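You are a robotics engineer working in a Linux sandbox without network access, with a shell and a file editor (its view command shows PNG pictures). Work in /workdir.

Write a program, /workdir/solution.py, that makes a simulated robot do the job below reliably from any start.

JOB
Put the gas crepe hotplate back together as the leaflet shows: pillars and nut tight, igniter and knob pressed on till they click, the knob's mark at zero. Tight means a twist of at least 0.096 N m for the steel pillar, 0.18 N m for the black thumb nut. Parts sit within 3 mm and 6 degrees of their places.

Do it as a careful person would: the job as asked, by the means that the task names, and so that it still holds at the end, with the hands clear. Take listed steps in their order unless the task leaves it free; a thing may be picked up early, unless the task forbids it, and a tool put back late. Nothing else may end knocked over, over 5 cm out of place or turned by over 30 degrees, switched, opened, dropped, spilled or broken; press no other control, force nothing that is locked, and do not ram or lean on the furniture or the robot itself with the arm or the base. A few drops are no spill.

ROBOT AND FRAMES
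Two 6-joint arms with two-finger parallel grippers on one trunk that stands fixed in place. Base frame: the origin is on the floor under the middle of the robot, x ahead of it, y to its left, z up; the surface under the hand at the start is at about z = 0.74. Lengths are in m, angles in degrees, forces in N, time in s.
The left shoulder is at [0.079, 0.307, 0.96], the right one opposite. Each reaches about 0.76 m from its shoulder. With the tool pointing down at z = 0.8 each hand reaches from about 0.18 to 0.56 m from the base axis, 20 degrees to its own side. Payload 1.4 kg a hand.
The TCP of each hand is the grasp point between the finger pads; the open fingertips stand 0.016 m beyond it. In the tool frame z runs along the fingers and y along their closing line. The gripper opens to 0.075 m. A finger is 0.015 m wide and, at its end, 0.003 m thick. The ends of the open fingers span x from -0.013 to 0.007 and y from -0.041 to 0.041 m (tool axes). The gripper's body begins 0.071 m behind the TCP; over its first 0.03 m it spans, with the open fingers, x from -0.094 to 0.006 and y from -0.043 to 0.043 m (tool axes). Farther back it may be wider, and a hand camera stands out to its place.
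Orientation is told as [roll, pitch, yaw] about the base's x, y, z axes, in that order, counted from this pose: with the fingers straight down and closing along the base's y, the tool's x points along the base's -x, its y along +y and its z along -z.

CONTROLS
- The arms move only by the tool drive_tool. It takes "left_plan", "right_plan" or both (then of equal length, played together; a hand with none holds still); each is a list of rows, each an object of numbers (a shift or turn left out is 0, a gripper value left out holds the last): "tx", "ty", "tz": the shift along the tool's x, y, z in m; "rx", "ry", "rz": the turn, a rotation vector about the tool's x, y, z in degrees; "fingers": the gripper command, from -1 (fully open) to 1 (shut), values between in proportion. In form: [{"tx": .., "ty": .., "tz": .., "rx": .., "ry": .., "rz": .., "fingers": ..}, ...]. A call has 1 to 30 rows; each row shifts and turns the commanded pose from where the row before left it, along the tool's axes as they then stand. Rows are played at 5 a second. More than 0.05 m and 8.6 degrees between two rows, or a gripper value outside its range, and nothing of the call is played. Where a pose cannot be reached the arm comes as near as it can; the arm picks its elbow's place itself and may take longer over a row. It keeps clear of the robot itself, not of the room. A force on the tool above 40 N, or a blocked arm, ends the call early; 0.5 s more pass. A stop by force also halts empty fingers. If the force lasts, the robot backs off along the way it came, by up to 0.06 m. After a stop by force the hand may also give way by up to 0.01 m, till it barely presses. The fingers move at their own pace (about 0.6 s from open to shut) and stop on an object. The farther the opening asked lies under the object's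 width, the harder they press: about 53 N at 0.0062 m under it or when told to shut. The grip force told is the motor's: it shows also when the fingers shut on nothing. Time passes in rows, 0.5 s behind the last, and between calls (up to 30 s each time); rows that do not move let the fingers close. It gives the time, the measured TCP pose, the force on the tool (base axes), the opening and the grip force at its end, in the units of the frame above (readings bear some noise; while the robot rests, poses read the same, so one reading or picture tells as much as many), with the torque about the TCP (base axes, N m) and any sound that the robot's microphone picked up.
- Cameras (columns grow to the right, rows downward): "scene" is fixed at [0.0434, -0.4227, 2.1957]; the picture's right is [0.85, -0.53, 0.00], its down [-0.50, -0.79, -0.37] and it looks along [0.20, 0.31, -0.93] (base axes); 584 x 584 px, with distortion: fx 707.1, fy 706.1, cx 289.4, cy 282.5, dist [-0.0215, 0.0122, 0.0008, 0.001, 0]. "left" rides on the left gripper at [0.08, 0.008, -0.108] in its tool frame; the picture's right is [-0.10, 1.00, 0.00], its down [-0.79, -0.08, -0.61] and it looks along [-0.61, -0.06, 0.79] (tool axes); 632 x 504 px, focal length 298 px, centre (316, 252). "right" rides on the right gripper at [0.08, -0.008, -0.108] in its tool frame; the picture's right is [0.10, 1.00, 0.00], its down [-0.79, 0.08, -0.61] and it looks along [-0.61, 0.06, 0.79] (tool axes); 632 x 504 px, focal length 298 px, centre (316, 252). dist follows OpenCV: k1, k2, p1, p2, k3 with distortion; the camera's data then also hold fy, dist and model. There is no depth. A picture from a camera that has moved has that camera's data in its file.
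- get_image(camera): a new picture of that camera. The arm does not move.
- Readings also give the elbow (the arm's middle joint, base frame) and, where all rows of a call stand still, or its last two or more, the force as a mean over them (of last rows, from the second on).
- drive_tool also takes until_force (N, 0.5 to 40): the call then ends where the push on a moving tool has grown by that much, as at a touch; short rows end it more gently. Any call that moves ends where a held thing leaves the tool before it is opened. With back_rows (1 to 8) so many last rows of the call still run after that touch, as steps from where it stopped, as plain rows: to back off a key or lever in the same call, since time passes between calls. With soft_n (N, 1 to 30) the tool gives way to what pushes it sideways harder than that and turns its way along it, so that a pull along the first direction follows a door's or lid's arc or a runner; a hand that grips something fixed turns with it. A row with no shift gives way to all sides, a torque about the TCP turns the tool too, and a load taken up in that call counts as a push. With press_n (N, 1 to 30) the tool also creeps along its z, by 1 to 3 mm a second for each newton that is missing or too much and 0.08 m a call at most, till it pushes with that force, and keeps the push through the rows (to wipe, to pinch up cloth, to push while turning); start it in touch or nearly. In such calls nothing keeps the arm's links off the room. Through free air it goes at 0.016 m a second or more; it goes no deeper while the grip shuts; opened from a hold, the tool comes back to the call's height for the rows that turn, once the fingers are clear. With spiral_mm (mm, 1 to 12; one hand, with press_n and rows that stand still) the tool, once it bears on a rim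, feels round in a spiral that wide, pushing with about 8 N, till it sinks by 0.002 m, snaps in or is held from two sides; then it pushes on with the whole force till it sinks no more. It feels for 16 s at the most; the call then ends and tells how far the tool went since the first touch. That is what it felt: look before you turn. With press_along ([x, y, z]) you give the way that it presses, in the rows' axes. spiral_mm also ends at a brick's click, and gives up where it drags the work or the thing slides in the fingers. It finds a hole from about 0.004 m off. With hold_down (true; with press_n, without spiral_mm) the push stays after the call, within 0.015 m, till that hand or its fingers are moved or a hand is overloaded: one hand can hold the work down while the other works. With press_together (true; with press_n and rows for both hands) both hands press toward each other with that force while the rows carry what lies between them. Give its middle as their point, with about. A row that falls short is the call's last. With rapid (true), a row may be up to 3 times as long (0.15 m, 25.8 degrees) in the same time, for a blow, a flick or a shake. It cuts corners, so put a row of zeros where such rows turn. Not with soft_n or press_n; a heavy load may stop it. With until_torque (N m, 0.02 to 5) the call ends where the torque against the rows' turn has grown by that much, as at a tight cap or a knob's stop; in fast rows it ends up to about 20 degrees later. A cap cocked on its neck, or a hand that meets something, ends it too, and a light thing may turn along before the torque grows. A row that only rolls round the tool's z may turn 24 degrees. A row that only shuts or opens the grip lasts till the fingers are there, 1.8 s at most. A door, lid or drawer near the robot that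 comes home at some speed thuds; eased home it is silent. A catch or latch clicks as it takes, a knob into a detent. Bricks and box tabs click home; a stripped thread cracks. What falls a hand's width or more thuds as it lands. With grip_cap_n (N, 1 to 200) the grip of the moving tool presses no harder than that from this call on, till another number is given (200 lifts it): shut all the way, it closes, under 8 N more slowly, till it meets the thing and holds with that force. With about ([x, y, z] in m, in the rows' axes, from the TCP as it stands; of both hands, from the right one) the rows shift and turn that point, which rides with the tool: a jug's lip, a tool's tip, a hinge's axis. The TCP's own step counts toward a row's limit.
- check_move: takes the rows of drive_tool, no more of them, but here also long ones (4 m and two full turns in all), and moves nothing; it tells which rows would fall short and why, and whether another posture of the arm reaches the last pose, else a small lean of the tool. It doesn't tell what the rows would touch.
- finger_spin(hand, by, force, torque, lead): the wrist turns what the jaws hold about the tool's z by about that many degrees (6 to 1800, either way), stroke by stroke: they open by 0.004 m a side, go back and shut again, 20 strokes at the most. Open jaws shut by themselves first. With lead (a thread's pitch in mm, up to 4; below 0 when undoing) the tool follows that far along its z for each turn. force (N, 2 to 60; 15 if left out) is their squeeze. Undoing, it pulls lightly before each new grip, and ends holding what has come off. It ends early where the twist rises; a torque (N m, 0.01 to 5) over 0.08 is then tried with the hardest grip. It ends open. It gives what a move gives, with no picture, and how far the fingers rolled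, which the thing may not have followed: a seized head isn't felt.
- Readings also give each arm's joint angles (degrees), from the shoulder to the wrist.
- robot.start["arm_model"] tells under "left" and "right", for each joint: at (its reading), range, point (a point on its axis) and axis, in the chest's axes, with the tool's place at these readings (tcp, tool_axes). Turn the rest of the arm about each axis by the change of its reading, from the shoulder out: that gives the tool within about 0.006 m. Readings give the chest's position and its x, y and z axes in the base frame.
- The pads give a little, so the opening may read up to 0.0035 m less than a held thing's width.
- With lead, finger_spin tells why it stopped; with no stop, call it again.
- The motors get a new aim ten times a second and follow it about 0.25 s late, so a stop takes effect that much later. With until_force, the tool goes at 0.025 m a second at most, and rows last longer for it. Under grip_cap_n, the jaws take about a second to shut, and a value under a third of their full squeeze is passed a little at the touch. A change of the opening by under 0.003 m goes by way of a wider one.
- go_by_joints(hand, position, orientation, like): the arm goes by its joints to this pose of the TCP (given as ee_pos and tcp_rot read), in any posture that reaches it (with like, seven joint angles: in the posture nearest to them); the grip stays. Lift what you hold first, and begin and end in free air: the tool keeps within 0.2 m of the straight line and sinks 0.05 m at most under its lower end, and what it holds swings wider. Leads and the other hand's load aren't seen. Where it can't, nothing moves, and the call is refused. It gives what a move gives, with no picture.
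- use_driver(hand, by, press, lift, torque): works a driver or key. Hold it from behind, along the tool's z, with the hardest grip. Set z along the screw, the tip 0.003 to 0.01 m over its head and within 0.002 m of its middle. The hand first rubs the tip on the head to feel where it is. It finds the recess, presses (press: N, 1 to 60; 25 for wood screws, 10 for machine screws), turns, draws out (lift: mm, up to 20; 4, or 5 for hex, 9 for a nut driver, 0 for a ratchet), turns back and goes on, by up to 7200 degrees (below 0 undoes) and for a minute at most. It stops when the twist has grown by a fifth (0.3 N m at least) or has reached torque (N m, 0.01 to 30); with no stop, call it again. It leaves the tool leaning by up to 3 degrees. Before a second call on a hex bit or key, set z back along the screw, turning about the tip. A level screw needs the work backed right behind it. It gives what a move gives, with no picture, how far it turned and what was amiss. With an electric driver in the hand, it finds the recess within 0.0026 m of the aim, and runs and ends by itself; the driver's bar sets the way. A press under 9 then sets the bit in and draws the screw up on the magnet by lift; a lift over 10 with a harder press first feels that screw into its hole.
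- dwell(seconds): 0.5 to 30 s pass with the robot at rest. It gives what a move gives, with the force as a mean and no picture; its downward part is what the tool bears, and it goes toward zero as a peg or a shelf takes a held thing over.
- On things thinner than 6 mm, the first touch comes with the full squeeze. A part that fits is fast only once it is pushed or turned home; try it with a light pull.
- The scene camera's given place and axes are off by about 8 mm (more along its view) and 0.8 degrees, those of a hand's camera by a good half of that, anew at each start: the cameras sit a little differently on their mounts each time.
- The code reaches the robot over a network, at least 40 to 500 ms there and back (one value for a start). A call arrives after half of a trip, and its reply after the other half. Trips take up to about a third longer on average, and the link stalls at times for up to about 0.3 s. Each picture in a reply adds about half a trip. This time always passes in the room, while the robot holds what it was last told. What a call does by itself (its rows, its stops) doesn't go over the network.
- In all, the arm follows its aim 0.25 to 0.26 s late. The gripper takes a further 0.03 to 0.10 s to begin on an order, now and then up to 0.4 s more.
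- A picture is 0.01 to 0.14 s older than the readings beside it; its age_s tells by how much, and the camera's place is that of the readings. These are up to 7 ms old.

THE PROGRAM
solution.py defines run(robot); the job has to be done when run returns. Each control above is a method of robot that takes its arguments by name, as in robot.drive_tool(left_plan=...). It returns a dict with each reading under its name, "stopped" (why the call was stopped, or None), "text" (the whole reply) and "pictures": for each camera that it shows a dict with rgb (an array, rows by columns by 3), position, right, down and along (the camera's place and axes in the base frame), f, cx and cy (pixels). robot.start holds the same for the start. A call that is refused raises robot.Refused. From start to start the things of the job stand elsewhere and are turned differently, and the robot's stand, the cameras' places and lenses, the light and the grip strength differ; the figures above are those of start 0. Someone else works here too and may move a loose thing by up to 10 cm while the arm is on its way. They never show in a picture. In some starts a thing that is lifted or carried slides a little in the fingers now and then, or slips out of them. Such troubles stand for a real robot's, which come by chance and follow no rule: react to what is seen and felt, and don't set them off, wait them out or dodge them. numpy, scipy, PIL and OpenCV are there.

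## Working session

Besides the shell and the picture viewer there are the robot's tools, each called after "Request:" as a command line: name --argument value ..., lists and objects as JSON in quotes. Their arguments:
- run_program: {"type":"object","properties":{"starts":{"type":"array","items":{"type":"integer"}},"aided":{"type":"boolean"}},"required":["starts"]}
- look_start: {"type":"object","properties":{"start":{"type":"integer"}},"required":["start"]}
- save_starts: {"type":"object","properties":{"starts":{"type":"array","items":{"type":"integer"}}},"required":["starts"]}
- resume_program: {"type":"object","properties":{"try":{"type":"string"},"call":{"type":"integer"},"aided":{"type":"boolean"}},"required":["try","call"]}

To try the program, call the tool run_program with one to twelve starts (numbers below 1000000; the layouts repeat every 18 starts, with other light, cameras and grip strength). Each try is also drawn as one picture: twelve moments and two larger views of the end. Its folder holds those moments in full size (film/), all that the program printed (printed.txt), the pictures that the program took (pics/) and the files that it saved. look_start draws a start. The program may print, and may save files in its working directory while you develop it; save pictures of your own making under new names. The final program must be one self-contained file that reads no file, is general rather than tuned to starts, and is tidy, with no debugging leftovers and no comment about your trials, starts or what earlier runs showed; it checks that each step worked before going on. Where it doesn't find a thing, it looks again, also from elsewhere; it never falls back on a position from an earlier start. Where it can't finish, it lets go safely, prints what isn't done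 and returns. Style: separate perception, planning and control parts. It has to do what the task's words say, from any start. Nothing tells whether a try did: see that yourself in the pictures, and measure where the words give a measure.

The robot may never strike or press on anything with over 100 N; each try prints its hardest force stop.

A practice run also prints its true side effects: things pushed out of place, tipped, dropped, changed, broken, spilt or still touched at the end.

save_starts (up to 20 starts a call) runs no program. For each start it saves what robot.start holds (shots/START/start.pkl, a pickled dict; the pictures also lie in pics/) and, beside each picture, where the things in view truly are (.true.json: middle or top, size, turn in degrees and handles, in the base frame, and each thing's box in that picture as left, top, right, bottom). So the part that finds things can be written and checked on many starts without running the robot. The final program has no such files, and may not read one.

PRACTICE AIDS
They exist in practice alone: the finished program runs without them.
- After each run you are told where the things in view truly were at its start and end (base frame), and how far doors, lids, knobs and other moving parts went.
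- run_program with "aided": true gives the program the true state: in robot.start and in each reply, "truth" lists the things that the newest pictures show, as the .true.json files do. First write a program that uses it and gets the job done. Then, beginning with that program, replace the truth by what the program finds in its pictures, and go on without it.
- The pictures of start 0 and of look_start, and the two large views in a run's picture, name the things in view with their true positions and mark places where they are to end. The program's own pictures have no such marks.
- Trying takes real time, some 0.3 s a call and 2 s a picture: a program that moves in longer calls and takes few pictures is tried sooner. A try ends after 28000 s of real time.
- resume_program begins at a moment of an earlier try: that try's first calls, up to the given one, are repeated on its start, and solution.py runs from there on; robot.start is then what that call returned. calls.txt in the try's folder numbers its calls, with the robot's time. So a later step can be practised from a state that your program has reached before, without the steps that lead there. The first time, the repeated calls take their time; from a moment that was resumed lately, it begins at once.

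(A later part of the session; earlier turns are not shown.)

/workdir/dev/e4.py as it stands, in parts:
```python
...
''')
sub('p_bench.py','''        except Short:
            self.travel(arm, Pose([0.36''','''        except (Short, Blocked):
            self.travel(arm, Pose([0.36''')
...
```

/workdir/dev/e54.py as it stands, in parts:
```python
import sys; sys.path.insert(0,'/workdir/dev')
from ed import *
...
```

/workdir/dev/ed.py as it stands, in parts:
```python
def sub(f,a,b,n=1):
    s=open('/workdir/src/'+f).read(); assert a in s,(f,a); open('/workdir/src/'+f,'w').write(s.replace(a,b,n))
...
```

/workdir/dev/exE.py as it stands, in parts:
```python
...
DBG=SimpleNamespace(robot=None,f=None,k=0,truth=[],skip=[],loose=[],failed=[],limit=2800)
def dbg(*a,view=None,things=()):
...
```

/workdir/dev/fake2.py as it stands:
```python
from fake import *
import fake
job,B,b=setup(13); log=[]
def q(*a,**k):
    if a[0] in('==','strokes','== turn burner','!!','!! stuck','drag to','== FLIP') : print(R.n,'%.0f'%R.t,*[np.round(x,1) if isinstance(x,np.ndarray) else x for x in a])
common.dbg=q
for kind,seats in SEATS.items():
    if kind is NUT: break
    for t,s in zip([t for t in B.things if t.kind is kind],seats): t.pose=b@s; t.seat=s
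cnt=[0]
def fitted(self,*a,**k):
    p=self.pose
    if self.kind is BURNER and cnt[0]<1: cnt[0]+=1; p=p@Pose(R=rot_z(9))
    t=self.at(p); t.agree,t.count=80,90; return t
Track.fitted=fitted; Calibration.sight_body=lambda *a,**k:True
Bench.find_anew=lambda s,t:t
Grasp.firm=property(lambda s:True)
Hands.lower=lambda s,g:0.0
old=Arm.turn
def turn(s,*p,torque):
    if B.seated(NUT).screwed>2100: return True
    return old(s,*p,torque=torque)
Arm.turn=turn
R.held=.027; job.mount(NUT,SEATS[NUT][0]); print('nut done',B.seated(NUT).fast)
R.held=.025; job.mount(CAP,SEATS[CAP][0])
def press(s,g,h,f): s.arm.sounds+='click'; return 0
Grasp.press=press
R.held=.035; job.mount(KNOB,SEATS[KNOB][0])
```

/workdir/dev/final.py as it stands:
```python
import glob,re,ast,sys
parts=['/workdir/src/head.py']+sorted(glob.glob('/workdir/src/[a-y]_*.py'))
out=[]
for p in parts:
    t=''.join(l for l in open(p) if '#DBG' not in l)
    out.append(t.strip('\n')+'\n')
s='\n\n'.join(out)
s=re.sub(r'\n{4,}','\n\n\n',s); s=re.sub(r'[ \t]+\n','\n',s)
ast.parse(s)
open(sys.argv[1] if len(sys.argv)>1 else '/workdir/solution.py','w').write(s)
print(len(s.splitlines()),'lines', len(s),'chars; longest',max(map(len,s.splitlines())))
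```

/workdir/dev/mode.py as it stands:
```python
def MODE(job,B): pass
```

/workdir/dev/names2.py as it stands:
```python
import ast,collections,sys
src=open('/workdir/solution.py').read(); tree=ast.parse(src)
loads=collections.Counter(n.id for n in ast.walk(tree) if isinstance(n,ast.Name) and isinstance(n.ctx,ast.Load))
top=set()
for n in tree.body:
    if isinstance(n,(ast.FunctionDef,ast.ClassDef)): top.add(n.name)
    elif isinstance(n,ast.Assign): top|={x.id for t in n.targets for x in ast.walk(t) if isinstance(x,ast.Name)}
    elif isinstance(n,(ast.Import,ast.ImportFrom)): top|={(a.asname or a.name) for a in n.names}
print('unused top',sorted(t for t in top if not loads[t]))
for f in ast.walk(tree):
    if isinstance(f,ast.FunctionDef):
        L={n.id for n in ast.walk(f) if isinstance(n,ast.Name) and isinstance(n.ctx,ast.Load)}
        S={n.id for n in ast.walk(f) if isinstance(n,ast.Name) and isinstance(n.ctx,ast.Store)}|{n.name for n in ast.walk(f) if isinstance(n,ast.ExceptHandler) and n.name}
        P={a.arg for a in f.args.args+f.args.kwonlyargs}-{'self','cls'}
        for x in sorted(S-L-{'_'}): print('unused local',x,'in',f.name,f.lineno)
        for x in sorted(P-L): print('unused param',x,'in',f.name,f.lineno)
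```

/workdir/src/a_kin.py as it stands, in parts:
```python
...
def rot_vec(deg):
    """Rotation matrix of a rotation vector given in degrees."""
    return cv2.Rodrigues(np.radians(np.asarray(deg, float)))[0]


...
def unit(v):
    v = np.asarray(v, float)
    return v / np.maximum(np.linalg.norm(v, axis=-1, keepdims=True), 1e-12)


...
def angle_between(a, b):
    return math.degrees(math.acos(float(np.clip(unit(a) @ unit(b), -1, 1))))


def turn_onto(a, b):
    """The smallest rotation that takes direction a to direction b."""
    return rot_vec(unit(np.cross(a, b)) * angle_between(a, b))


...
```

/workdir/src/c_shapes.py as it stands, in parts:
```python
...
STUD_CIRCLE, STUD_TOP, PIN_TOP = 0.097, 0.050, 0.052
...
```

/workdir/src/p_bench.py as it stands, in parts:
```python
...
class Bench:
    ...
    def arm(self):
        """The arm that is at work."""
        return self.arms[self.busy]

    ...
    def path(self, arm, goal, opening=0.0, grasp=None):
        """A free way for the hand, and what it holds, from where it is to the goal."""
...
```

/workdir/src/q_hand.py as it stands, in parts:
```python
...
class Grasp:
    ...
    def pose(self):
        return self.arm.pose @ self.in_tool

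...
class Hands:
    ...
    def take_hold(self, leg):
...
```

```bash
cd /workdir; cat src/m_motion.py; sed -n 95,125p src/p_bench.py
```

```text
# ======================================================================================
# Control: moving the arms
# ======================================================================================

ROW_SHIFT, ROW_TURN, ROW_JOINT, ROWS_PER_CALL = 0.045, 8.4, 10.0, 30
ROW_KEYS = ("tx", "ty", "tz", "rx", "ry", "rz")
STIFFNESS = np.radians([80.0, 80.0, 80.0, 10.0, 10.0, 10.0])
DITHER = np.array([0.3, 0.8, -0.7, 0.6, 0.6, 0.5])


class Setback(Exception):
    """A step did not work out; it may be tried again."""


class Short(Setback):
    """An arm did not get as far as it was told to."""


class Blocked(Setback):
    """No free way was found, and nothing has moved."""


class Missing(Setback):
    """A long search did not turn up a part that can be reached."""


def fingers_for(opening):
    return float(np.clip(1 - 2 * opening / MAX_OPENING, -1, 1))


def strain(hand, q, force, point):
    """How far beyond q the joints must aim to exert a force at a point (tool frame), in degrees."""
    here = forward(hand, q).apply(point)
    levers = np.array([forward(hand, q + d).apply(point) - here for d in np.eye(6) * 0.01]) / math.radians(0.01)
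    return levers @ force / STIFFNESS


class Arm:
    """One arm. All poses given to it and told by it are true ones, corrected by the calibration.

    The joints stick within a few tenths of a degree of their aim. A fading dither leaves them in
    the middle of that play, where the readings also tell where the aim is."""

    def __init__(self, robot, hand, calibration):
        self.robot, self.hand, self.calibration = robot, hand, calibration
        self.load, self.drift, self.sounds = None, Pose(), ""
        camera = View(robot.start["pictures"][hand], hand, 0.0).camera
        offset = camera.p - (read_pose(robot.start, hand) @ MOUNT[hand]).p
        self.advance = offset @ camera.R[:, 2]
        self.bias = offset - self.advance * camera.R[:, 2]
        self.absorb(robot.start)
        self.aim = self.q

    def absorb(self, reply):
        self.reply = reply
        self.q = inverse(self.hand, read_pose(reply, self.hand).shifted(self.bias))
        self.opening, self.squeezing = reply[self.hand + "_width"], reply[self.hand + "_gripper_force"] > 5
        self.sounds += str(reply.get("heard", ""))
        return reply

    @property
    def linkage(self):
        return self.calibration.linkage(self.hand, self.drift)

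    @property
    def pose(self):
        return self.linkage.pose(self.q)

    def rows(self, joints, shift=ROW_SHIFT, turn=ROW_TURN):
        """Rows that lead the aim through these joint angles; the aim is taken to follow them."""
        rows = []
        for goal in map(self.linkage.clamped, joints):
            for count in itertools.count(1 + int(np.abs(goal - self.aim).max() / ROW_JOINT)):
                chain = [forward(self.hand, self.aim + (goal - self.aim) * k / count) for k in range(count + 1)]
                steps = [a.inv() @ b for a, b in zip(chain, chain[1:])]
                if all(length(step.p) <= shift and length(vec_of(step.R)) <= turn for step in steps):
                    break
            rows += [dict(zip(ROW_KEYS, map(float, np.r_[step.p, vec_of(step.R)]))) for step in steps]
            self.aim = goal
        return rows

    def play(self, rows, **options):
        for first in range(0, len(rows), ROWS_PER_CALL):
            try:
                reply = self.absorb(self.robot.drive_tool(**{self.hand + "_plan": rows[first:first + ROWS_PER_CALL]}, **options))
            except self.robot.Refused as refusal:
                reply = {"stopped": str(refusal)}
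            short = [reply[key] for key in reply if "out of reach" in key]
            if reply["stopped"] or short:
                ends = JOINT_RANGE[range(6), np.argmin(np.abs(JOINT_RANGE.T - self.q), 0)]
                self.aim = np.where([f"joint {k + 1} at its end" in str(short) and abs(ends[k] - self.q[k]) < 15 for k in range(6)], ends, self.q)
                raise (Setback if reply["stopped"] else Short)(f"the {self.hand} arm stopped: {reply['stopped'] or short[0]}")

    def joints(self, poses):
        linkage = self.linkage
        return [self.loaded(linkage.joints(pose)) for pose in poses]

    def loaded(self, q):
        return q if self.load is None else q + strain(self.hand, q, *self.load)

    def move(self, *poses, opening=None, shift=ROW_SHIFT, turn=ROW_TURN, rest=0, **options):
        """Moves through these poses. Before a rest it slows down, so that the arm is not left swinging."""
        joints = self.joints(poses)
        if rest:
            last = joints[-1] - [self.aim, *joints][-2]
            joints[-1:] = [joints[-1] - last * share * 4 / max(np.abs(last).max(), 4) for share in (1.0, 0.35, 0.0)]
        rows = self.rows(joints, shift, turn) + [{} for _ in range(rest)]
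        if opening is not None:
            rows[0]["fingers"] = fingers_for(opening)
        self.play(rows, **options)

    @staticmethod
    def steadiness(q):
        """The nearer the elbow is to straight, the less sure are its readings, and the sooner a shake reads as a force."""
        return np.clip((q[2] - FOREARM_BEND) / 34, 0.3, 1)

    def dither(self, q):
        return DITHER * [1, self.steadiness(q), self.steadiness(q), 1, 1, 1]

    def settle(self, *poses, within=0.9, tries=3, shake=1.0, opening=None, **pace):
        """Moves in free air through these poses and brings the tool exactly to the last."""
        joints = self.joints(poses)
        for attempt in range(tries):
            dither = self.dither(joints[-1]) * shake
            fading = [joints[-1] + dither * size * (-1) ** k for k, size in enumerate(np.linspace(1, 0.25, 8))]
            rows = self.rows(joints, **pace) + self.rows(fading + joints[-1:])
            if opening is not None:
                rows[0]["fingers"], opening = fingers_for(opening), None
            self.play(rows)
            self.aim, joints = self.aim + (self.loaded(self.q) - self.aim) * (0.6 if attempt else 0.9), joints[-1:]
            if length(poses[-1].minus(self.pose) * [1, 1, 0.4, 1, 1, 0.5]) < within:
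                break

    def creep(self, *poses, shake=0.6, rest=0, **options):
        """A slow move through close poses; a steady dither keeps the joints from sticking."""
        joints = self.joints(poses)
        shaken = [q + self.dither(q) * shake * (-1) ** k for k, q in enumerate(joints)]
        self.play(self.rows(shaken + joints[-1:]) + [{} for _ in range(rest)], **options)

    def turn(self, *poses, torque):
        """Turns what the fingers hold through these poses. Tells whether it resisted with this torque."""
        try:
            self.move(*poses, until_torque=torque)
        except Setback as stop:
            dbg("turn stop", str(stop)[22:80])  #DBG
            if self.opening < 0.003 or not any(words in str(stop) for words in ("torque grew", "left the tool")):
                raise
            return True
        return False

    def regrip(self, *poses, opening, force):
        """Opens the fingers, moves through these poses and shuts them again."""
        self.play([{"fingers": fingers_for(opening)}] + self.rows(self.joints(poses)) + [{}, {}, {"fingers": 1.0}], grip_cap_n=force)

    def twist(self, point):  #DBG
        force, moment = (np.array(self.reply[self.hand + key]) for key in ("_wrist_force", "_moment"))  #DBG
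        return float((moment + np.cross(self.pose.p - point, force))[2])  #DBG

    def relax(self):
        """Takes all strain off the tool where it is."""
        self.load = None
        self.play(self.rows([self.q], shift=0.004))

    def grip(self, force):
        with contextlib.suppress(Short):
            self.play([{"fingers": 1.0}], grip_cap_n=force)

    def open(self, opening):
        with contextlib.suppress(Short):
            self.play([{"fingers": fingers_for(opening)}])

    def picture(self):
        """A picture taken at rest. The camera's stated place also shows the small bias that the readings have."""
        earlier = np.full(3, math.inf)
        for retakes_left in (2, 1, 0):
            reply = self.robot.get_image(camera=self.hand)
            self.sounds += str(reply.get("heard", ""))
            view = View(reply["pictures"][self.hand], self.hand, self.opening, self.advance)
            shift = forward(self.hand, view.q).p - forward(self.hand, self.q).p
            repeated = length(shift - earlier) < 0.0004
            if repeated or (length(shift) < 0.0015 and np.abs(view.q - self.q).max() * self.steadiness(self.q) < 0.5):
                self.bias = self.bias + (0.6 if repeated else 0.3) * shift
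                break
            dbg("retake", shift * 1000, view.q - self.q)  #DBG
            earlier = shift
            if retakes_left:
                self.play([{}])
        self.q = view.q
        self.calibration.place_view(view)
        view.camera = self.drift @ view.camera
        return view

    def look_at(self, hand, target, distance, earlier=None, **wishes):
        """A picture of the target, from another side than the earlier poses, to which it adds its own."""
        earlier = [] if earlier is None else earlier
        pose = plan_look(self.calibration.linkage(hand), target, distance, self.space, earlier, **wishes)
        if pose is None:
            return None
        arm = self.take_arm(hand)
        earlier.append(pose)
        try:
            self.travel(arm, pose, opening=MAX_OPENING, rest=2)
        except Short as short:
            dbg("!! look", short, pose.p)  #DBG
            arm.play([{"fingers": -1.0}, {}])
        except Blocked:
            dbg("!! look blocked", pose.p)  #DBG
            return None
        return arm.picture()

    @contextlib.contextmanager
    def lookout(self):
        """Lends the idle arm, posted where it sees the body past the busy hand, or None if there is no such place."""
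        busy, idle, body = self.busy, OTHER[self.busy], self.calibration.body
        self.guards, self.busy = hand_guards(busy, self.arm.pose), idle
        try:
            try:
                view = self.look_at(idle, body.apply([-0.08, 0.0, 0.07]), 0.26, floor=0.15, side=body.R @ [-0.6, 0.45 * SIDE[idle], 1.0])
                yield self.arms[idle] if view else None
            finally:
                self.park(idle)
        finally:
```

```bash
cd /workdir; grep -n "turn_onto" -A8 src/*.py | head -30; grep -n "kept\|keep" src/b_vision.py; sed -n 214,242p src/q_hand.py; grep -n "STUD_TOP\|PIN_TOP" src/*.py; grep -n "\.reply\|\.kept" dev/rec.py dev/exE.py dev/mode.py
```

```text
src/a_kin.py:74:def turn_onto(a, b):
src/a_kin.py-75-    """The smallest rotation that takes direction a to direction b."""
src/a_kin.py-76-    return rot_vec(unit(np.cross(a, b)) * angle_between(a, b))
src/a_kin.py-77-
src/a_kin.py-78-
src/a_kin.py-79-class Pose:
src/a_kin.py-80-    """A rigid transform: position p and axes R."""
src/a_kin.py-81-
src/a_kin.py-82-    def __init__(self, p=(0.0, 0.0, 0.0), R=None):
107:    def where(self, keep):
108:        return Outline(*(field[keep] for field in self.fields()))
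166:    return uv, normal * np.where((normal * out).sum(-1, keepdims=True) < 0, -1, 1)
181:        keep = view.shows(uv) & (seen.points[:, 2] > 0.02)
182:        uv, normal, style = uv[keep], normal[keep], outline.style[keep]
194:        self.view, self.kept = view, keep
195:        self.points, self.normal = outline.points[keep], normal
        arm.load, end = None, start.shifted(shift)
        arm.creep(*[end.raised(height) for height in np.linspace(0.0, HOVER, 9)])

    def slide_body(self, leg):
        """Pulls the body by its post, ever harder, till it has come the way."""
        shift = leg.goal.p - leg.thing.pose.p
        grasp, arm = self.take_hold(leg)
        start, come = arm.pose, 0.0
        for force in np.arange(3.0, 24.0, 1.5):
            arm.load = (unit(shift) * force, [-0.003, 0.0, 0.008])
            arm.creep(*[start.shifted(shift * share) for share in np.linspace(come, min(come + 0.4, 1.0), 6)], shake=0.4)
            come = (arm.pose.p - start.p) @ shift / (shift @ shift)
            dbg("slide", force, "%.2f" % come, arm.pose.minus(start), arm.reply[arm.hand + "_wrist_force"])  #DBG
            if come > 0.93:
                break
        arm.relax()
        shift = (arm.pose.p - start.p) * [1, 1, 0]
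        self.bench.calibration.put_body(self.bench.calibration.body.shifted(shift), 3, 3)
        self.let_go(arm, leg.hold.opening + 0.01)

    def turn_burner(self, leg):
        """Turns the burner on its post by one of its nozzles."""
        grasp, arm = self.take_hold(leg)
        start, end = arm.pose, leg.goal @ leg.thing.pose.inv() @ arm.pose
        arm.settle(*[start.blend(end, share) for share in np.linspace(0.2, 1, 5)], shake=0.6, within=1.5)
        dbg("turned burner", arm.pose.minus(end), end.minus(start))  #DBG
        burner = self.bench.seated(BURNER)
        burner.pose = leg.goal @ leg.thing.pose.inv() @ burner.pose
        self.let_go(arm, leg.hold.opening)
src/c_shapes.py:7:STUD_CIRCLE, STUD_TOP, PIN_TOP = 0.097, 0.050, 0.052
src/e_parts.py:199:            + [Drum(0.004, PAN_FLOOR, PIN_TOP, bearing(a) * STUD_CIRCLE) for a in (*STUD_HEADINGS, PIN_HEADING)],
```

```bash
cd /workdir; cat src/q_hand.py | grep -v "#DBG"
```

```text
# ======================================================================================
# Control: picking up, fitting, pressing and tightening
# ======================================================================================

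HOVER = 0.05
WEIGHTS = {PLATE: 7.0, BURNER: 4.0}
SLACK = {PLATE: 2.5, BURNER: 1.5, SHIELD: 0.7}

# For each threaded kind: the least turn (degrees) that it needs, and the twist (N m) that it is given.
THREADS = {PILLAR: (1000, 0.108), NUT: (2000, 0.2)}
THREAD_GRIP, TOUCH, DABS = 42, 2.0, 12

# How a part may shift in the fingers: as they close, when a tall one rides up in them, when it slides, and when it lies still.
CLOSING, RIDING, SLIDING, RESTING = np.array([(1.0, 0.7, 0.5, 1, 2, 1), (1.2, 0.7, 3.5, 1, 1.5, 1), (2.5, 0.7, 6, 1.5, 5, 1.5),
                                              (0.25, 0.25, 0.3, 0.5, 1.0, 0.5)])
CAMERA_PLAY = (0.55, 0.55, 0.55, 0.16, 0.16, 0.16)

# How far the plate moves toward the hand that holds it as it is laid down, and again as it is let go.
PLATE_CREEP = 0.0006


class Astray(Setback):
    """A thing is not where it was thought to be."""

    def __init__(self, thing):
        super().__init__(f"a {thing.kind.name} is not where it was")
        self.thing = thing


class Grasp:
    """A part in a hand."""

    def __init__(self, arm, leg, track):
        self.arm, self.thing, self.hold, self.yaw, self.track = arm, leg.thing, leg.hold, leg.yaw, track
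        seen, meant = arm.pose.inv() @ track.pose, self.hold.at(Pose(), self.yaw)
        self.in_tool = seen.shifted([0.0, -(seen @ meant).p[1], 0.0])
        self.origin, self.sighted, self.pressed, self.slant = self.thing.pose, False, False, 0.0

    @property
    def pose(self):
        return self.arm.pose @ self.in_tool

    @property
    def firm(self):
        return -0.0042 < self.arm.opening - self.hold.width < 0.003

    def tool_for(self, pose):
        return leaned_out(self.arm.hand, pose, self.slant) @ self.in_tool.inv()

    def spare_elbow(self, pose):
        """Lets the part lean a little if the arm would else be all but stretched when it has this pose."""
        for self.slant in np.linspace(0.0, min(3.5, 0.07 / self.thing.kind.radius), 8):
            if self.arm.linkage.joints(self.tool_for(pose))[2] > LEAST_BEND - 3:
                break

    def height_over(self, goal):
        return self.pose.p[2] - goal.p[2]

    def bear(self, force):
        """From the next move on, the arm carries the part's weight less this force."""
        self.arm.load = (UP * (WEIGHTS.get(self.thing.kind, 0.0) - force), self.in_tool.p)

    def creep(self, goal, heights, **options):
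        """Moves the part through these heights over the goal. Returns the height at which it ends."""
        self.arm.creep(*[self.tool_for(goal.raised(height)) for height in heights], **options)
        return self.height_over(goal)

    def press(self, goal, height, force):
        """Bears down on the part where it is. Returns the height at which it ends."""
        self.bear(force)
        self.pressed = True
        try:
            return self.creep(goal, [height] * 4)
        finally:
            self.bear(0.0)

    def refit(self, view, others, spread=RESTING):
        """Measures how the part lies in the fingers; a spread's axes are across, along the closing line, and up.

        Tells whether the part was well seen."""
        tool, kind = view.camera @ view.mount.inv(), self.thing.kind
        across = unit(np.cross(tool.R[:, 1], UP))
        pivot = Pose(tool.apply([-0.003, 0.0, 0.01]), np.c_[across, tool.R[:, 1], np.cross(across, tool.R[:, 1])])
        before, play = self.track.at(tool @ self.in_tool), [1, 1, 1, 2, 1, 3] if kind in SLACK else 1
        still = before.loosened(spread * play * (2 if kind is SHIELD and spread is CLOSING else 1), pivot).fitted(view, others)
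        slide = RIDING if spread is CLOSING and kind in (PILLAR, IGNITER) else SLIDING
        moved = before.loosened(slide * play, pivot).fitted(view, others, (7, 5, 3, 2), 500) if still.share < 0.7 else still
        apart, rise = moved.pixels_from(still, view), (pivot.inv() @ moved.pose).minus(pivot.inv() @ before.pose)[2]
        slid = moved.share > max(still.share + 0.18, 0.45) and moved.agree > still.agree + 4 and apart > 1.5 and (rise < 5 or self.pressed)
        after = moved if slid else still
        if after.share > 0.35:
            self.track, self.in_tool = after, tool.inv() @ after.pose
        self.thing.pose = tool @ self.in_tool
        return after.share > 0.35 or (max(still.share, moved.share) > 0.22 and apart < 2.0)


class Hands:
    """The skills by which parts are moved and fastened."""

    def __init__(self, bench):
        self.bench, self.grasp, self.focus = bench, None, None

    def watch(self, arm, thing, track=None):
        """Fits a thing in a new picture, going on from its track unless it has been moved. Returns the new track."""
        bench, view = self.bench, arm.picture()
        if thing.seat is not None and bench.sight(arm, view):
            return Track(thing.kind, thing.pose).loosened(CAMERA_PLAY)
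        others, sag = bench.surroundings(thing, view), np.interp(reach_to(thing.pose.p), (0.5, 0.7), (1.5, 3.5))
        sway, spin = (1.5, 10) if thing.pose.tilt > 2 else (0.6, 4)
        spread = (6, 6, sag, sway, sway, spin) if thing.seat is None else (2, 2, 1, 0.5, 0.5, 2)
        after = track and track.loosened(CAMERA_PLAY, arm.pose).fitted(view, others)
        if not after or after.share < 0.55:
            anew = Track(thing.kind, thing.pose).loosened(spread).fitted(view, others, (9, 5, 3, 2), 500)
            after = anew if not after or (anew.share > after.share + 0.2 and anew.agree > after.agree + 4) else after
        if after.share < (0.33 if thing.seat is None else 0.2):
            raise Astray(thing)
        thing.pose = levelled(after.pose)
        return after.at(thing.pose)

    def reach_round(self, hand, thing, hold, yaw):
        """Brings the open fingers round a thing, once two pictures agree on where it is. Returns the arm and the thing's track."""
        bench, arm, way = self.bench, self.bench.take_arm(hand), hold.way_out(thing.pose, yaw)
        self.focus, planned = (hand, hold.at(thing.pose, yaw)), thing.middle

        def above(height):
            tool = hold.at(thing.pose, yaw)
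            return within_reach(arm.linkage, tool.shifted(way * height), tool if height < 0.035 else None)

        opening = max(hold.opening, 0.03 * hold.drags)
        arm.settle(*bench.path(arm, above(HOVER + 0.025), opening), opening=opening, tries=1)
        track = self.watch(arm, thing)
        for _ in range(3):
            if length((thing.middle - planned)[:2]) > 0.012:
                raise Setback(f"a {thing.kind.name} has been moved")
            before = thing.middle
            arm.settle(above(HOVER - 0.01), tries=2, within=2.0)
            track = self.watch(arm, thing, track)
            if length(thing.middle - before) < 0.004:
                break
        else:
            raise Astray(thing)
        if hold.drags:
            arm.grip(10)
        arm.settle(*[above(height) for height in np.linspace(HOVER - 0.018, 0.0, 5)], tries=3, shake=0.8, within=1.2)
        if arm.pose.p[2] < above(0.0).p[2] - 0.003:
            arm.settle(above(0.0), tries=3, shake=0.8, within=2.0)
        if length(arm.pose.p - above(0.0).p) > 0.005:
            raise Setback(f"the fingers do not get round a {thing.kind.name}")
        return arm, track

    def centre(self, arm, leg, track):
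        """A last look from between the open fingers, and a last small move if it calls for one."""
        thing, view = leg.thing, arm.picture()
        after = track.loosened(CAMERA_PLAY, arm.pose).fitted(view, self.bench.surroundings(thing, view))
        if after.share < 0.45:
            return track
        thing.pose = levelled(after.pose)
        if length(after.middle - track.middle) > 0.002:
            arm.settle(leg.hold.at(thing.pose, leg.yaw), tries=1, shake=0.6)
        return after.at(thing.pose)

    def take_hold(self, leg):
        arm, track = self.reach_round(leg.hand, leg.thing, leg.hold, leg.yaw)
        grasp = self.grasp = Grasp(arm, leg, self.centre(arm, leg, track) if leg.thing.seat is None else track)
        arm.grip(leg.hold.force)
        if not grasp.firm:
            raise Astray(leg.thing)
        return grasp, arm

    def pick(self, leg):
        thing, (grasp, arm) = leg.thing, self.take_hold(leg)
        view = arm.picture()
        grasp.refit(view, self.bench.surroundings(thing, view), CLOSING)
        thing.seat, start = None, arm.pose
        if thing.kind in WEIGHTS:
            for share in (0.5, 1.0):
                grasp.bear(WEIGHTS[thing.kind] * (1 - share))
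                arm.move(*[start.raised(0.007 * share)] * 2, shift=0.003, turn=0.7)
        arm.move(*column(arm.linkage, start, start.p[2] + 0.03, 0.008), shift=0.01)

    def let_go(self, arm, opening, way=UP):
        """Opens the fingers and draws them off the part."""
        arm.relax()
        arm.open(opening)
        self.grasp, start = None, arm.pose
        arm.creep(*[within_reach(arm.linkage, start.shifted(way * height), start if height < 0.04 else None)
                    for height in np.linspace(0.006, HOVER + 0.005, 9)], rest=1)

    def release(self):
        grasp = self.grasp
        grasp.thing.pose = grasp.pose
        self.let_go(grasp.arm, grasp.hold.opening, grasp.hold.way_out(grasp.pose, grasp.yaw))

    def drag(self, leg):
        """Draws a far part nearer under the flat of the fingers."""
        thing, shift = leg.thing, leg.goal.p - leg.thing.pose.p
        arm, _ = self.reach_round(leg.hand, thing, leg.hold, leg.yaw)
        start = leg.hold.at(thing.pose, leg.yaw).raised(-0.002)
        arm.load = (-UP * (3.0 + 1.5 * WEIGHTS.get(thing.kind, 0.0)), [-0.003, 0.0, 0.016])
        arm.creep(*[start] * 4)
        arm.creep(*[start.shifted(shift * share) for share in np.linspace(0, 1, 24)], shake=0.4)
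        thing.pose = thing.pose.shifted((arm.pose.p - start.p) * [1, 1, 0])
        arm.load, end = None, start.shifted(shift)
        arm.creep(*[end.raised(height) for height in np.linspace(0.0, HOVER, 9)])

    def slide_body(self, leg):
        """Pulls the body by its post, ever harder, till it has come the way."""
        shift = leg.goal.p - leg.thing.pose.p
        grasp, arm = self.take_hold(leg)
        start, come = arm.pose, 0.0
        for force in np.arange(3.0, 24.0, 1.5):
            arm.load = (unit(shift) * force, [-0.003, 0.0, 0.008])
            arm.creep(*[start.shifted(shift * share) for share in np.linspace(come, min(come + 0.4, 1.0), 6)], shake=0.4)
            come = (arm.pose.p - start.p) @ shift / (shift @ shift)
            if come > 0.93:
                break
        arm.relax()
        shift = (arm.pose.p - start.p) * [1, 1, 0]
        self.bench.calibration.put_body(self.bench.calibration.body.shifted(shift), 3, 3)
        self.let_go(arm, leg.hold.opening + 0.01)

    def turn_burner(self, leg):
        """Turns the burner on its post by one of its nozzles."""
        grasp, arm = self.take_hold(leg)
        start, end = arm.pose, leg.goal @ leg.thing.pose.inv() @ arm.pose
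        arm.settle(*[start.blend(end, share) for share in np.linspace(0.2, 1, 5)], shake=0.6, within=1.5)
        burner = self.bench.seated(BURNER)
        burner.pose = leg.goal @ leg.thing.pose.inv() @ burner.pose
        self.let_go(arm, leg.hold.opening)

    def aim_at(self, goal, seated):
        """Looks where the seat truly is and how the part lies in the fingers. Returns the goal, and whether the part was well seen."""
        grasp, bench = self.grasp, self.bench
        if not grasp.firm:
            raise Astray(grasp.thing)
        view, grasp.thing.pose = grasp.arm.picture(), grasp.pose
        matched = seated and bench.sight(grasp.arm, view, grasp.thing, SLACK.get(grasp.thing.kind, 0.0))
        grasp.sighted, grasp.thing.pose = grasp.sighted or matched, grasp.pose
        seen = grasp.refit(view, bench.surroundings(grasp.thing, view))
        grasp.spare_elbow(goal.raised(FITS[grasp.thing.kind][0]))
        if seated and grasp.thing.kind is CAP:
            grasp.thing.blot_out(view)
            nozzle = min(self.see_burner(view, 2.0).apply(NOZZLES), key=lambda point: length(point - goal.p))
            goal = Pose([*nozzle[:2], goal.p[2]], goal.R)
        return goal, seen

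    def see_burner(self, view, turn):
        """The seated burner's pose in a view; it has likely turned by no more than about so many degrees."""
        burner = self.bench.seated(BURNER)
        for spin in (turn, 15.0):
            seen = Track(BURNER, burner.pose).loosened((0.8, 0.8, 0.4, 0.3, 0.3, spin)).fitted(
                view, self.bench.neighbours(burner), (5, 3, 2), 200 * (spin > 2))
            if seen.share > 0.3:
                burner.pose = Pose(burner.pose.p, rot_z(seen.pose.yaw))
                return seen.pose
        return burner.pose

    def lower(self, goal):
        """Lowers the part in stages over the goal, as far as it follows. Returns its height over the goal."""
        grasp, level = self.grasp, self.grasp.height_over(goal)
        while level > -0.004:
            aimed = level - 0.009
            level = grasp.creep(goal, np.linspace(level, aimed, 6)[1:])
            if level > aimed + 0.004:
                halted, level = level, grasp.press(goal, level, TOUCH)
                if level > halted - 0.0015:
                    break
        return level

    def feel_on(self, goal):
        """Lowers the part onto its peg; where it lands on top, it is dabbed about till it sinks. Tells whether it did."""
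        grasp, (peg, enough) = self.grasp, FITS[self.grasp.thing.kind]
        hunt = Hunt(grasp.track.at(grasp.pose).foot_covariance + np.eye(2) * (1.0 if grasp.sighted else 2.0) ** 2)
        level, aim, lag = self.lower(goal), np.zeros(3), np.zeros(3)
        for _ in range(DABS):
            landed = (grasp.pose.p - goal.p) * [1, 1, 0]
            if not enough <= level < peg + 0.007 or length(landed - aim) > 0.009:
                break
            lag += 0.5 * (landed - aim - lag)
            aim = hunt.next_after(landed) - lag
            trial = goal.shifted(aim)
            grasp.creep(trial, level + np.array([4, 6, 5, 5, 4, 3, 2, 1, 0, -1]) / 1000, shake=0.7)
            if grasp.press(trial, level, TOUCH) < level - 0.0015:
                level = self.lower(trial)
        return level < enough

    def lift_off(self, goal, height):
        """Raises the part from where it rests to this height over the goal. Tells whether it came, or is fast on its peg."""
        grasp = self.grasp
        for pull in (0.0, 2.0, 5.0):
            grasp.bear(-pull)
            level = grasp.height_over(goal)
            level = grasp.creep(goal, [*np.arange(level, height, 0.004), max(level, height)], rest=1)
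            grasp.bear(0.0)
            if level > height - 0.006:
                return True
        return False

    def see_from(self, lookout, spread):
        """Measures the held part against the body in a picture from the other hand. Tells whether both were well seen."""
        grasp, view = self.grasp, lookout.picture()
        if not grasp.firm:
            raise Astray(grasp.thing)
        grasp.thing.pose = grasp.pose
        matched = self.bench.sight(lookout, view, grasp.thing)
        seen = grasp.track.at(grasp.pose).loosened(spread).fitted(view, self.bench.guards, (7, 5, 3, 2), 400)
        if not matched or seen.share < 0.42 or seen.agree < 25:
            return False
        grasp.track, grasp.in_tool = seen, grasp.arm.pose.inv() @ seen.pose
        return True

    def guide_down(self, goal):
        """The plate hides the body from the hand that holds it, so the other hand watches it go down. Tells whether that could be done."""
        grasp, arm = self.grasp, self.grasp.arm
        with self.bench.lookout() as lookout:
            if not lookout or not self.see_from(lookout, (5, 5, 4, 1.2, 1.2, 2)):
                return False
            creep = unit((arm.pose.p - grasp.pose.p) * [1, 1, 0]) * PLATE_CREEP
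            aim = goal.shifted(-2 * creep)
            for attempt in range(4):
                grasp.bear(0.0)
                for height, tries in ((0.014, 2), (0.007, 2), (0.003, 1)):
                    arm.settle(grasp.tool_for(aim.raised(height)), within=0.8, shake=0.8, tries=tries, shift=0.004)
                    self.see_from(lookout, (1.2, 1.2, 1.2, 0.6, 0.6, 0.7))
                grasp.creep(aim, [0.003, 0.002, 0.001, 0.0, 0.0])
                arm.relax()
                self.see_from(lookout, (1.5, 1.5, 3.0, 1.0, 1.0, 0.7))
                off = grasp.pose.shifted(creep).minus(goal)
                if length(off[:2]) < 1.5 + 0.2 * attempt and off[2] < 3 and abs(off[5]) < 3:
                    break
                aim = aim.shifted(np.clip(off[:3], -2, 2) * [-0.0006, -0.0006, 0.0])
        return True

    def place(self, goal, seated):
        """Carries the held part over its goal and lowers it till it sits. Returns where the goal proved to be."""
        grasp, kind = self.grasp, self.grasp.thing.kind
        arm, peg = grasp.arm, FITS[kind][0] if seated else 0.0
        grasp.spare_elbow(goal.raised(peg))
        self.focus, focus = None, (arm.hand, grasp.tool_for(goal))
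        try:
            arm.settle(*self.bench.path(arm, grasp.tool_for(goal.raised(peg + 0.026)), grasp=grasp), tries=1, shift=0.03)
        finally:
            self.focus = focus if grasp.firm else None
        (goal, seen_high), arm.sounds = self.aim_at(goal, seated), ""
        if seated and kind is PLATE and self.guide_down(goal):
            return goal
        for _ in range(2):
            arm.settle(within_reach(arm.linkage, grasp.tool_for(goal.raised(peg + 0.008))), tries=2, within=1.5)
            goal, seen_low = self.aim_at(goal, seated)
            if seated and not (seen_high or seen_low or grasp.thing.setbacks):
                raise Setback(f"a {kind.name} is not seen in the fingers")
            if seated and not grasp.sighted and not self.bench.body_checked and kind not in (PLATE, KNOB):
                raise Setback("the hotplate's body is not seen where it was")
            arm.settle(grasp.tool_for(goal.raised(peg + 0.004)), within=0.9, shake=0.9)
            if not seated:
                self.lower(goal)
            elif length((grasp.pose.p - goal.p)[:2]) > 0.006:
                break
            if not seated or self.feel_on(goal) or not self.lift_off(goal, peg + 0.01):
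                return goal
        raise Setback(f"a {kind.name} does not go on")

    def click(self, goal):
        """Presses the held part home, ever harder, till it is heard to click."""
        grasp, arm = self.grasp, self.grasp.arm

        def clicked():
            return "snap" in arm.sounds or "click" in arm.sounds

        for force in (4, 6, 9, 12, 15, 19):
            if not clicked():
                grasp.press(goal, -0.002, force)
        if not clicked() and self.lift_off(goal, FITS[grasp.thing.kind][0] + 0.01):
            raise Setback(f"a {grasp.thing.kind.name} does not click home")

    def reach_for_stroke(self, thing, backward=False):
        """Brings the open fingers round a threaded part. Returns the arm, its hold, and the turn and the tool's poses of one stroke."""
        space = self.bench.space.without(thing)
        thing.pose = self.bench.calibration.body @ thing.seat.raised(0.0012)
        plans = {hand: plan_stroke(linkage, thing.kind, thing.pose, space) for hand, linkage in self.bench.linkages.items()}
        hand = max(HANDS, key=lambda hand: plans[hand][0] if plans[hand] else -math.inf)
        if not plans[hand]:
            raise Setback(f"a {thing.kind.name} cannot be turned")
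        _, hold, first, last = plans[hand]
        yaws = np.linspace(first, last, 2 + int((first - last) / 8.2))[::-1 if backward else 1]
        arm, _ = self.reach_round(hand, thing, hold, yaws[0])
        return arm, hold, first - last, [hold.at(thing.pose, yaw) for yaw in yaws]

    def slacken(self, thing):
        """Undoes a tight part by a short stroke."""
        arm, hold, _, stroke = self.reach_for_stroke(thing, backward=True)
        arm.grip(200)
        arm.move(*stroke[1:7])
        self.let_go(arm, hold.opening)

    def screw(self, thing):
        """Screws a part down stroke by stroke, till it resists the full twist at once.

        Stops that come too early are the joints' own friction; then it takes more twist to stop a stroke."""
        needed, twist = THREADS[thing.kind]
        arm, hold, swing, stroke = self.reach_for_stroke(thing)

        def grip_force():
            return THREAD_GRIP + 6 * max(0.0, 1 + (thing.screwed - needed) / 200)

        arm.grip(grip_force())
        resisted, doubts, limit = 0, 0, thing.screwed + 1.6 * needed
        while thing.screwed < limit and resisted < 8:
            if abs(arm.opening - hold.width) > 0.008:
                raise Astray(thing)
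            stopped = arm.turn(*stroke[1:], torque=twist * 2 ** min(doubts // 2, 3))
            reached = int(np.argmin([length(vec_of(pose.R.T @ arm.pose.R)) for pose in stroke]))
            turned = reached * swing / (len(stroke) - 1)
            thing.screwed += turned
            doubts += stopped and thing.screwed < needed
            resisted = resisted * (turned < 20) + 1 if stopped else 0
            tight = thing.screwed > needed and resisted >= (4 if doubts > 1 else 2)
            if tight or (doubts > 1 and thing.screwed > 1.3 * needed):
                break
            arm.regrip(*stroke[reached::-1], opening=hold.opening, force=grip_force())
        self.let_go(arm, hold.opening)
        if thing.screwed >= limit:
            raise Setback(f"a {thing.kind.name} does not get tight")

    def check(self, thing):
        """Where a part that was put on its seat is, seen from the hand that left it or else from elsewhere."""
        bench, arm, poses, best = self.bench, self.bench.arm, [], (thing, 0.0)
        spread = (2, 2, 2, 1.5, 1.5, 4) if thing.kind is PLATE else (0.7, 0.7, 2.0, 0.5, 0.5, 8)
        for attempt in range(3):
            if attempt or thing.kind is PLATE:
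                target = bench.calibration.body.apply([-0.09, 0.0, 0.07]) if thing.kind is PLATE else thing.middle
                view = bench.look_at(arm.hand, target, 0.22, poses, floor=0.15)
            else:
                view = arm.picture()
            if view:
                matched = bench.sight(arm, view)
                seen = Track(thing.kind, thing.pose).loosened(spread).fitted(view, bench.surroundings(thing, view), (7, 5, 3, 2), 400)
                best = max(best, (seen, seen.share * (1.0 if matched else 0.7)), key=lambda fit: fit[1])
            if best[1] > 0.45:
                break
        if best[1] < 0.3:
            thing.seat, thing.fast, thing.screwed = None, False, 0.0
            raise Astray(thing)
        return best[0].pose
```

```bash
cd /workdir; cp -r src /tmp/src_bak_1600; grep -n "kept" dev/rec.py dev/exE.py dev/mode.py src/*.py; cat > /tmp/e.py <<'EOF'
import sys; sys.path.insert(0,'/workdir/dev'); from ed import *
sub('c_shapes.py','STUD_CIRCLE, STUD_TOP, PIN_TOP = 0.097, 0.050, 0.052','STUD_CIRCLE, PIN_TOP = 0.097, 0.052')
sub('a_kin.py','''def turn_onto(a, b):
    """The smallest rotation that takes direction a to direction b."""
    return rot_vec(unit(np.cross(a, b)) * angle_between(a, b))


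''','')
sub('b_vision.py','self.view, self.kept = view, keep','self.view = view')
sub('m_motion.py','        self.reply = reply\n','        self.reply = reply  #DBG\n')
sub('p_bench.py','''        except Short as short:
            dbg("!! look", short, pose.p)  #DBG''','''        except Short:
            dbg("!! look", pose.p)  #DBG''')
sub('q_hand.py','''        grasp, arm = self.take_hold(leg)
        start, come''','''        _, arm = self.take_hold(leg)
        start, come''')
sub('q_hand.py','''        grasp, arm = self.take_hold(leg)
        start, end = arm.pose, leg.goal''','''        _, arm = self.take_hold(leg)
        start, end = arm.pose, leg.goal''')
EOF
cat dev/ed.py; python3 /tmp/e.py; cd dev; python3 final.py; python3 names2.py; python3 names.py | grep -v "unused local"; timeout 500 python3 fake2.py 2>&1 | tail -20; timeout 200 python3 fake.py 2>&1 | tail -8
```

```text
src/b_vision.py:194:        self.view, self.kept = view, keep
def sub(f,a,b,n=1):
    s=open('/workdir/src/'+f).read(); assert a in s,(f,a); open('/workdir/src/'+f,'w').write(s.replace(a,b,n))
def cut(f,a,b,new):
    """replace from marker a up to (not including) marker b (None: end of file)"""
    s=open('/workdir/src/'+f).read(); i=s.index(a); j=len(s) if b is None else s.index(b,i+1); open('/workdir/src/'+f,'w').write(s[:i]+new+s[j:])
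3123 lines 156759 chars; longest 150
unused top []
unused param eye in board_outline 959
unused param eye in leaflet_outline 963
unused param eye in mark_outline 968
unused globals ['NOZZLE_CIRCLE', 'PIN_TOP', 'drags_of', 'holds_of', 'stated_mount']
attrs not defined here ['Refused', 'T', '__dict__', 'all', 'any', 'append', 'astype', 'cholesky', 'contextmanager', 'copy', 'default_rng', 'drive_tool', 'eigh', 'fromkeys', 'get', 'get_image', 'items', 'join', 'max', 'mean', 'min', 'norm', 'ravel', 'reduce', 'remove', 'reshape', 'sort', 'start', 'sum', 'suppress', 'svd', 'transpose', 'update', 'values']
unused methods []
stored, never read []
0 0 == black thumb nut right False drag cost 13.9 lean 63/63 [ 767.9 -170.3  741.2] [ 743.4 -187.7  741.2]
11 22 drag to [-40.9 -20.9 -35.7  -0.5   6.2  -1. ] [-24.5 -17.4   0. ] [0, 0, 0]
13 24 == black thumb nut right False  cost 8.2 lean 54/54 [ 727.  -191.2  741.2] [ 480. -460.  740.]
30 52 == black thumb nut right True  cost 0.7 lean 10/10 [ 480. -460.  740.] 
48 81 strokes right 450.0 315.0 19.999999999999993
93 241 strokes right 450.0 315.0 19.999999999999993
104 259 == turn burner right [ 3.8  8.4  0.   0.   0.  -9. ] 0.16326530612244813
115 276 strokes right 450.0 315.0 19.999999999999993
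nut done True
127 293 == brass flame cap right True  cost 1.6 lean 30/30 [319.  -47.2 741.2] 
145 321 == gas knob right True  cost 0.9 lean 10/10 [355.9  98.4 741.2] 
53 99 lookout True 0.86/90 [0. 0. 0. 0. 0. 0.] off [ 3.5 -4.9 14.   0.   0. ] 
56 104 lookout True 0.86/90 [0. 0. 0. 0. 0. 0.] off [ 3.5 -4.7  7.  -0.   0. ] 
58 107 lookout True 0.86/90 [0. 0. 0. 0. 0. 0.] off [ 3.3 -4.3  3.  -0.   0. ] 
61 112 lookout True 0.86/90 [0. 0. 0. 0. 0. 0.] off [-25.1  27.9 -52.9   7.5   6.4] 
61 112 laid [-25.   28.4 -52.9   7.5   6.4   0.4]
67 127 check True 0.86/90 [0. 0. 0. 0. 0. 0.] 
left [] [ 0.2424 -0.4545  0.9817]
73 137 body 3 3 [563.5  17.5 740. ] 2.6690332389792966
```

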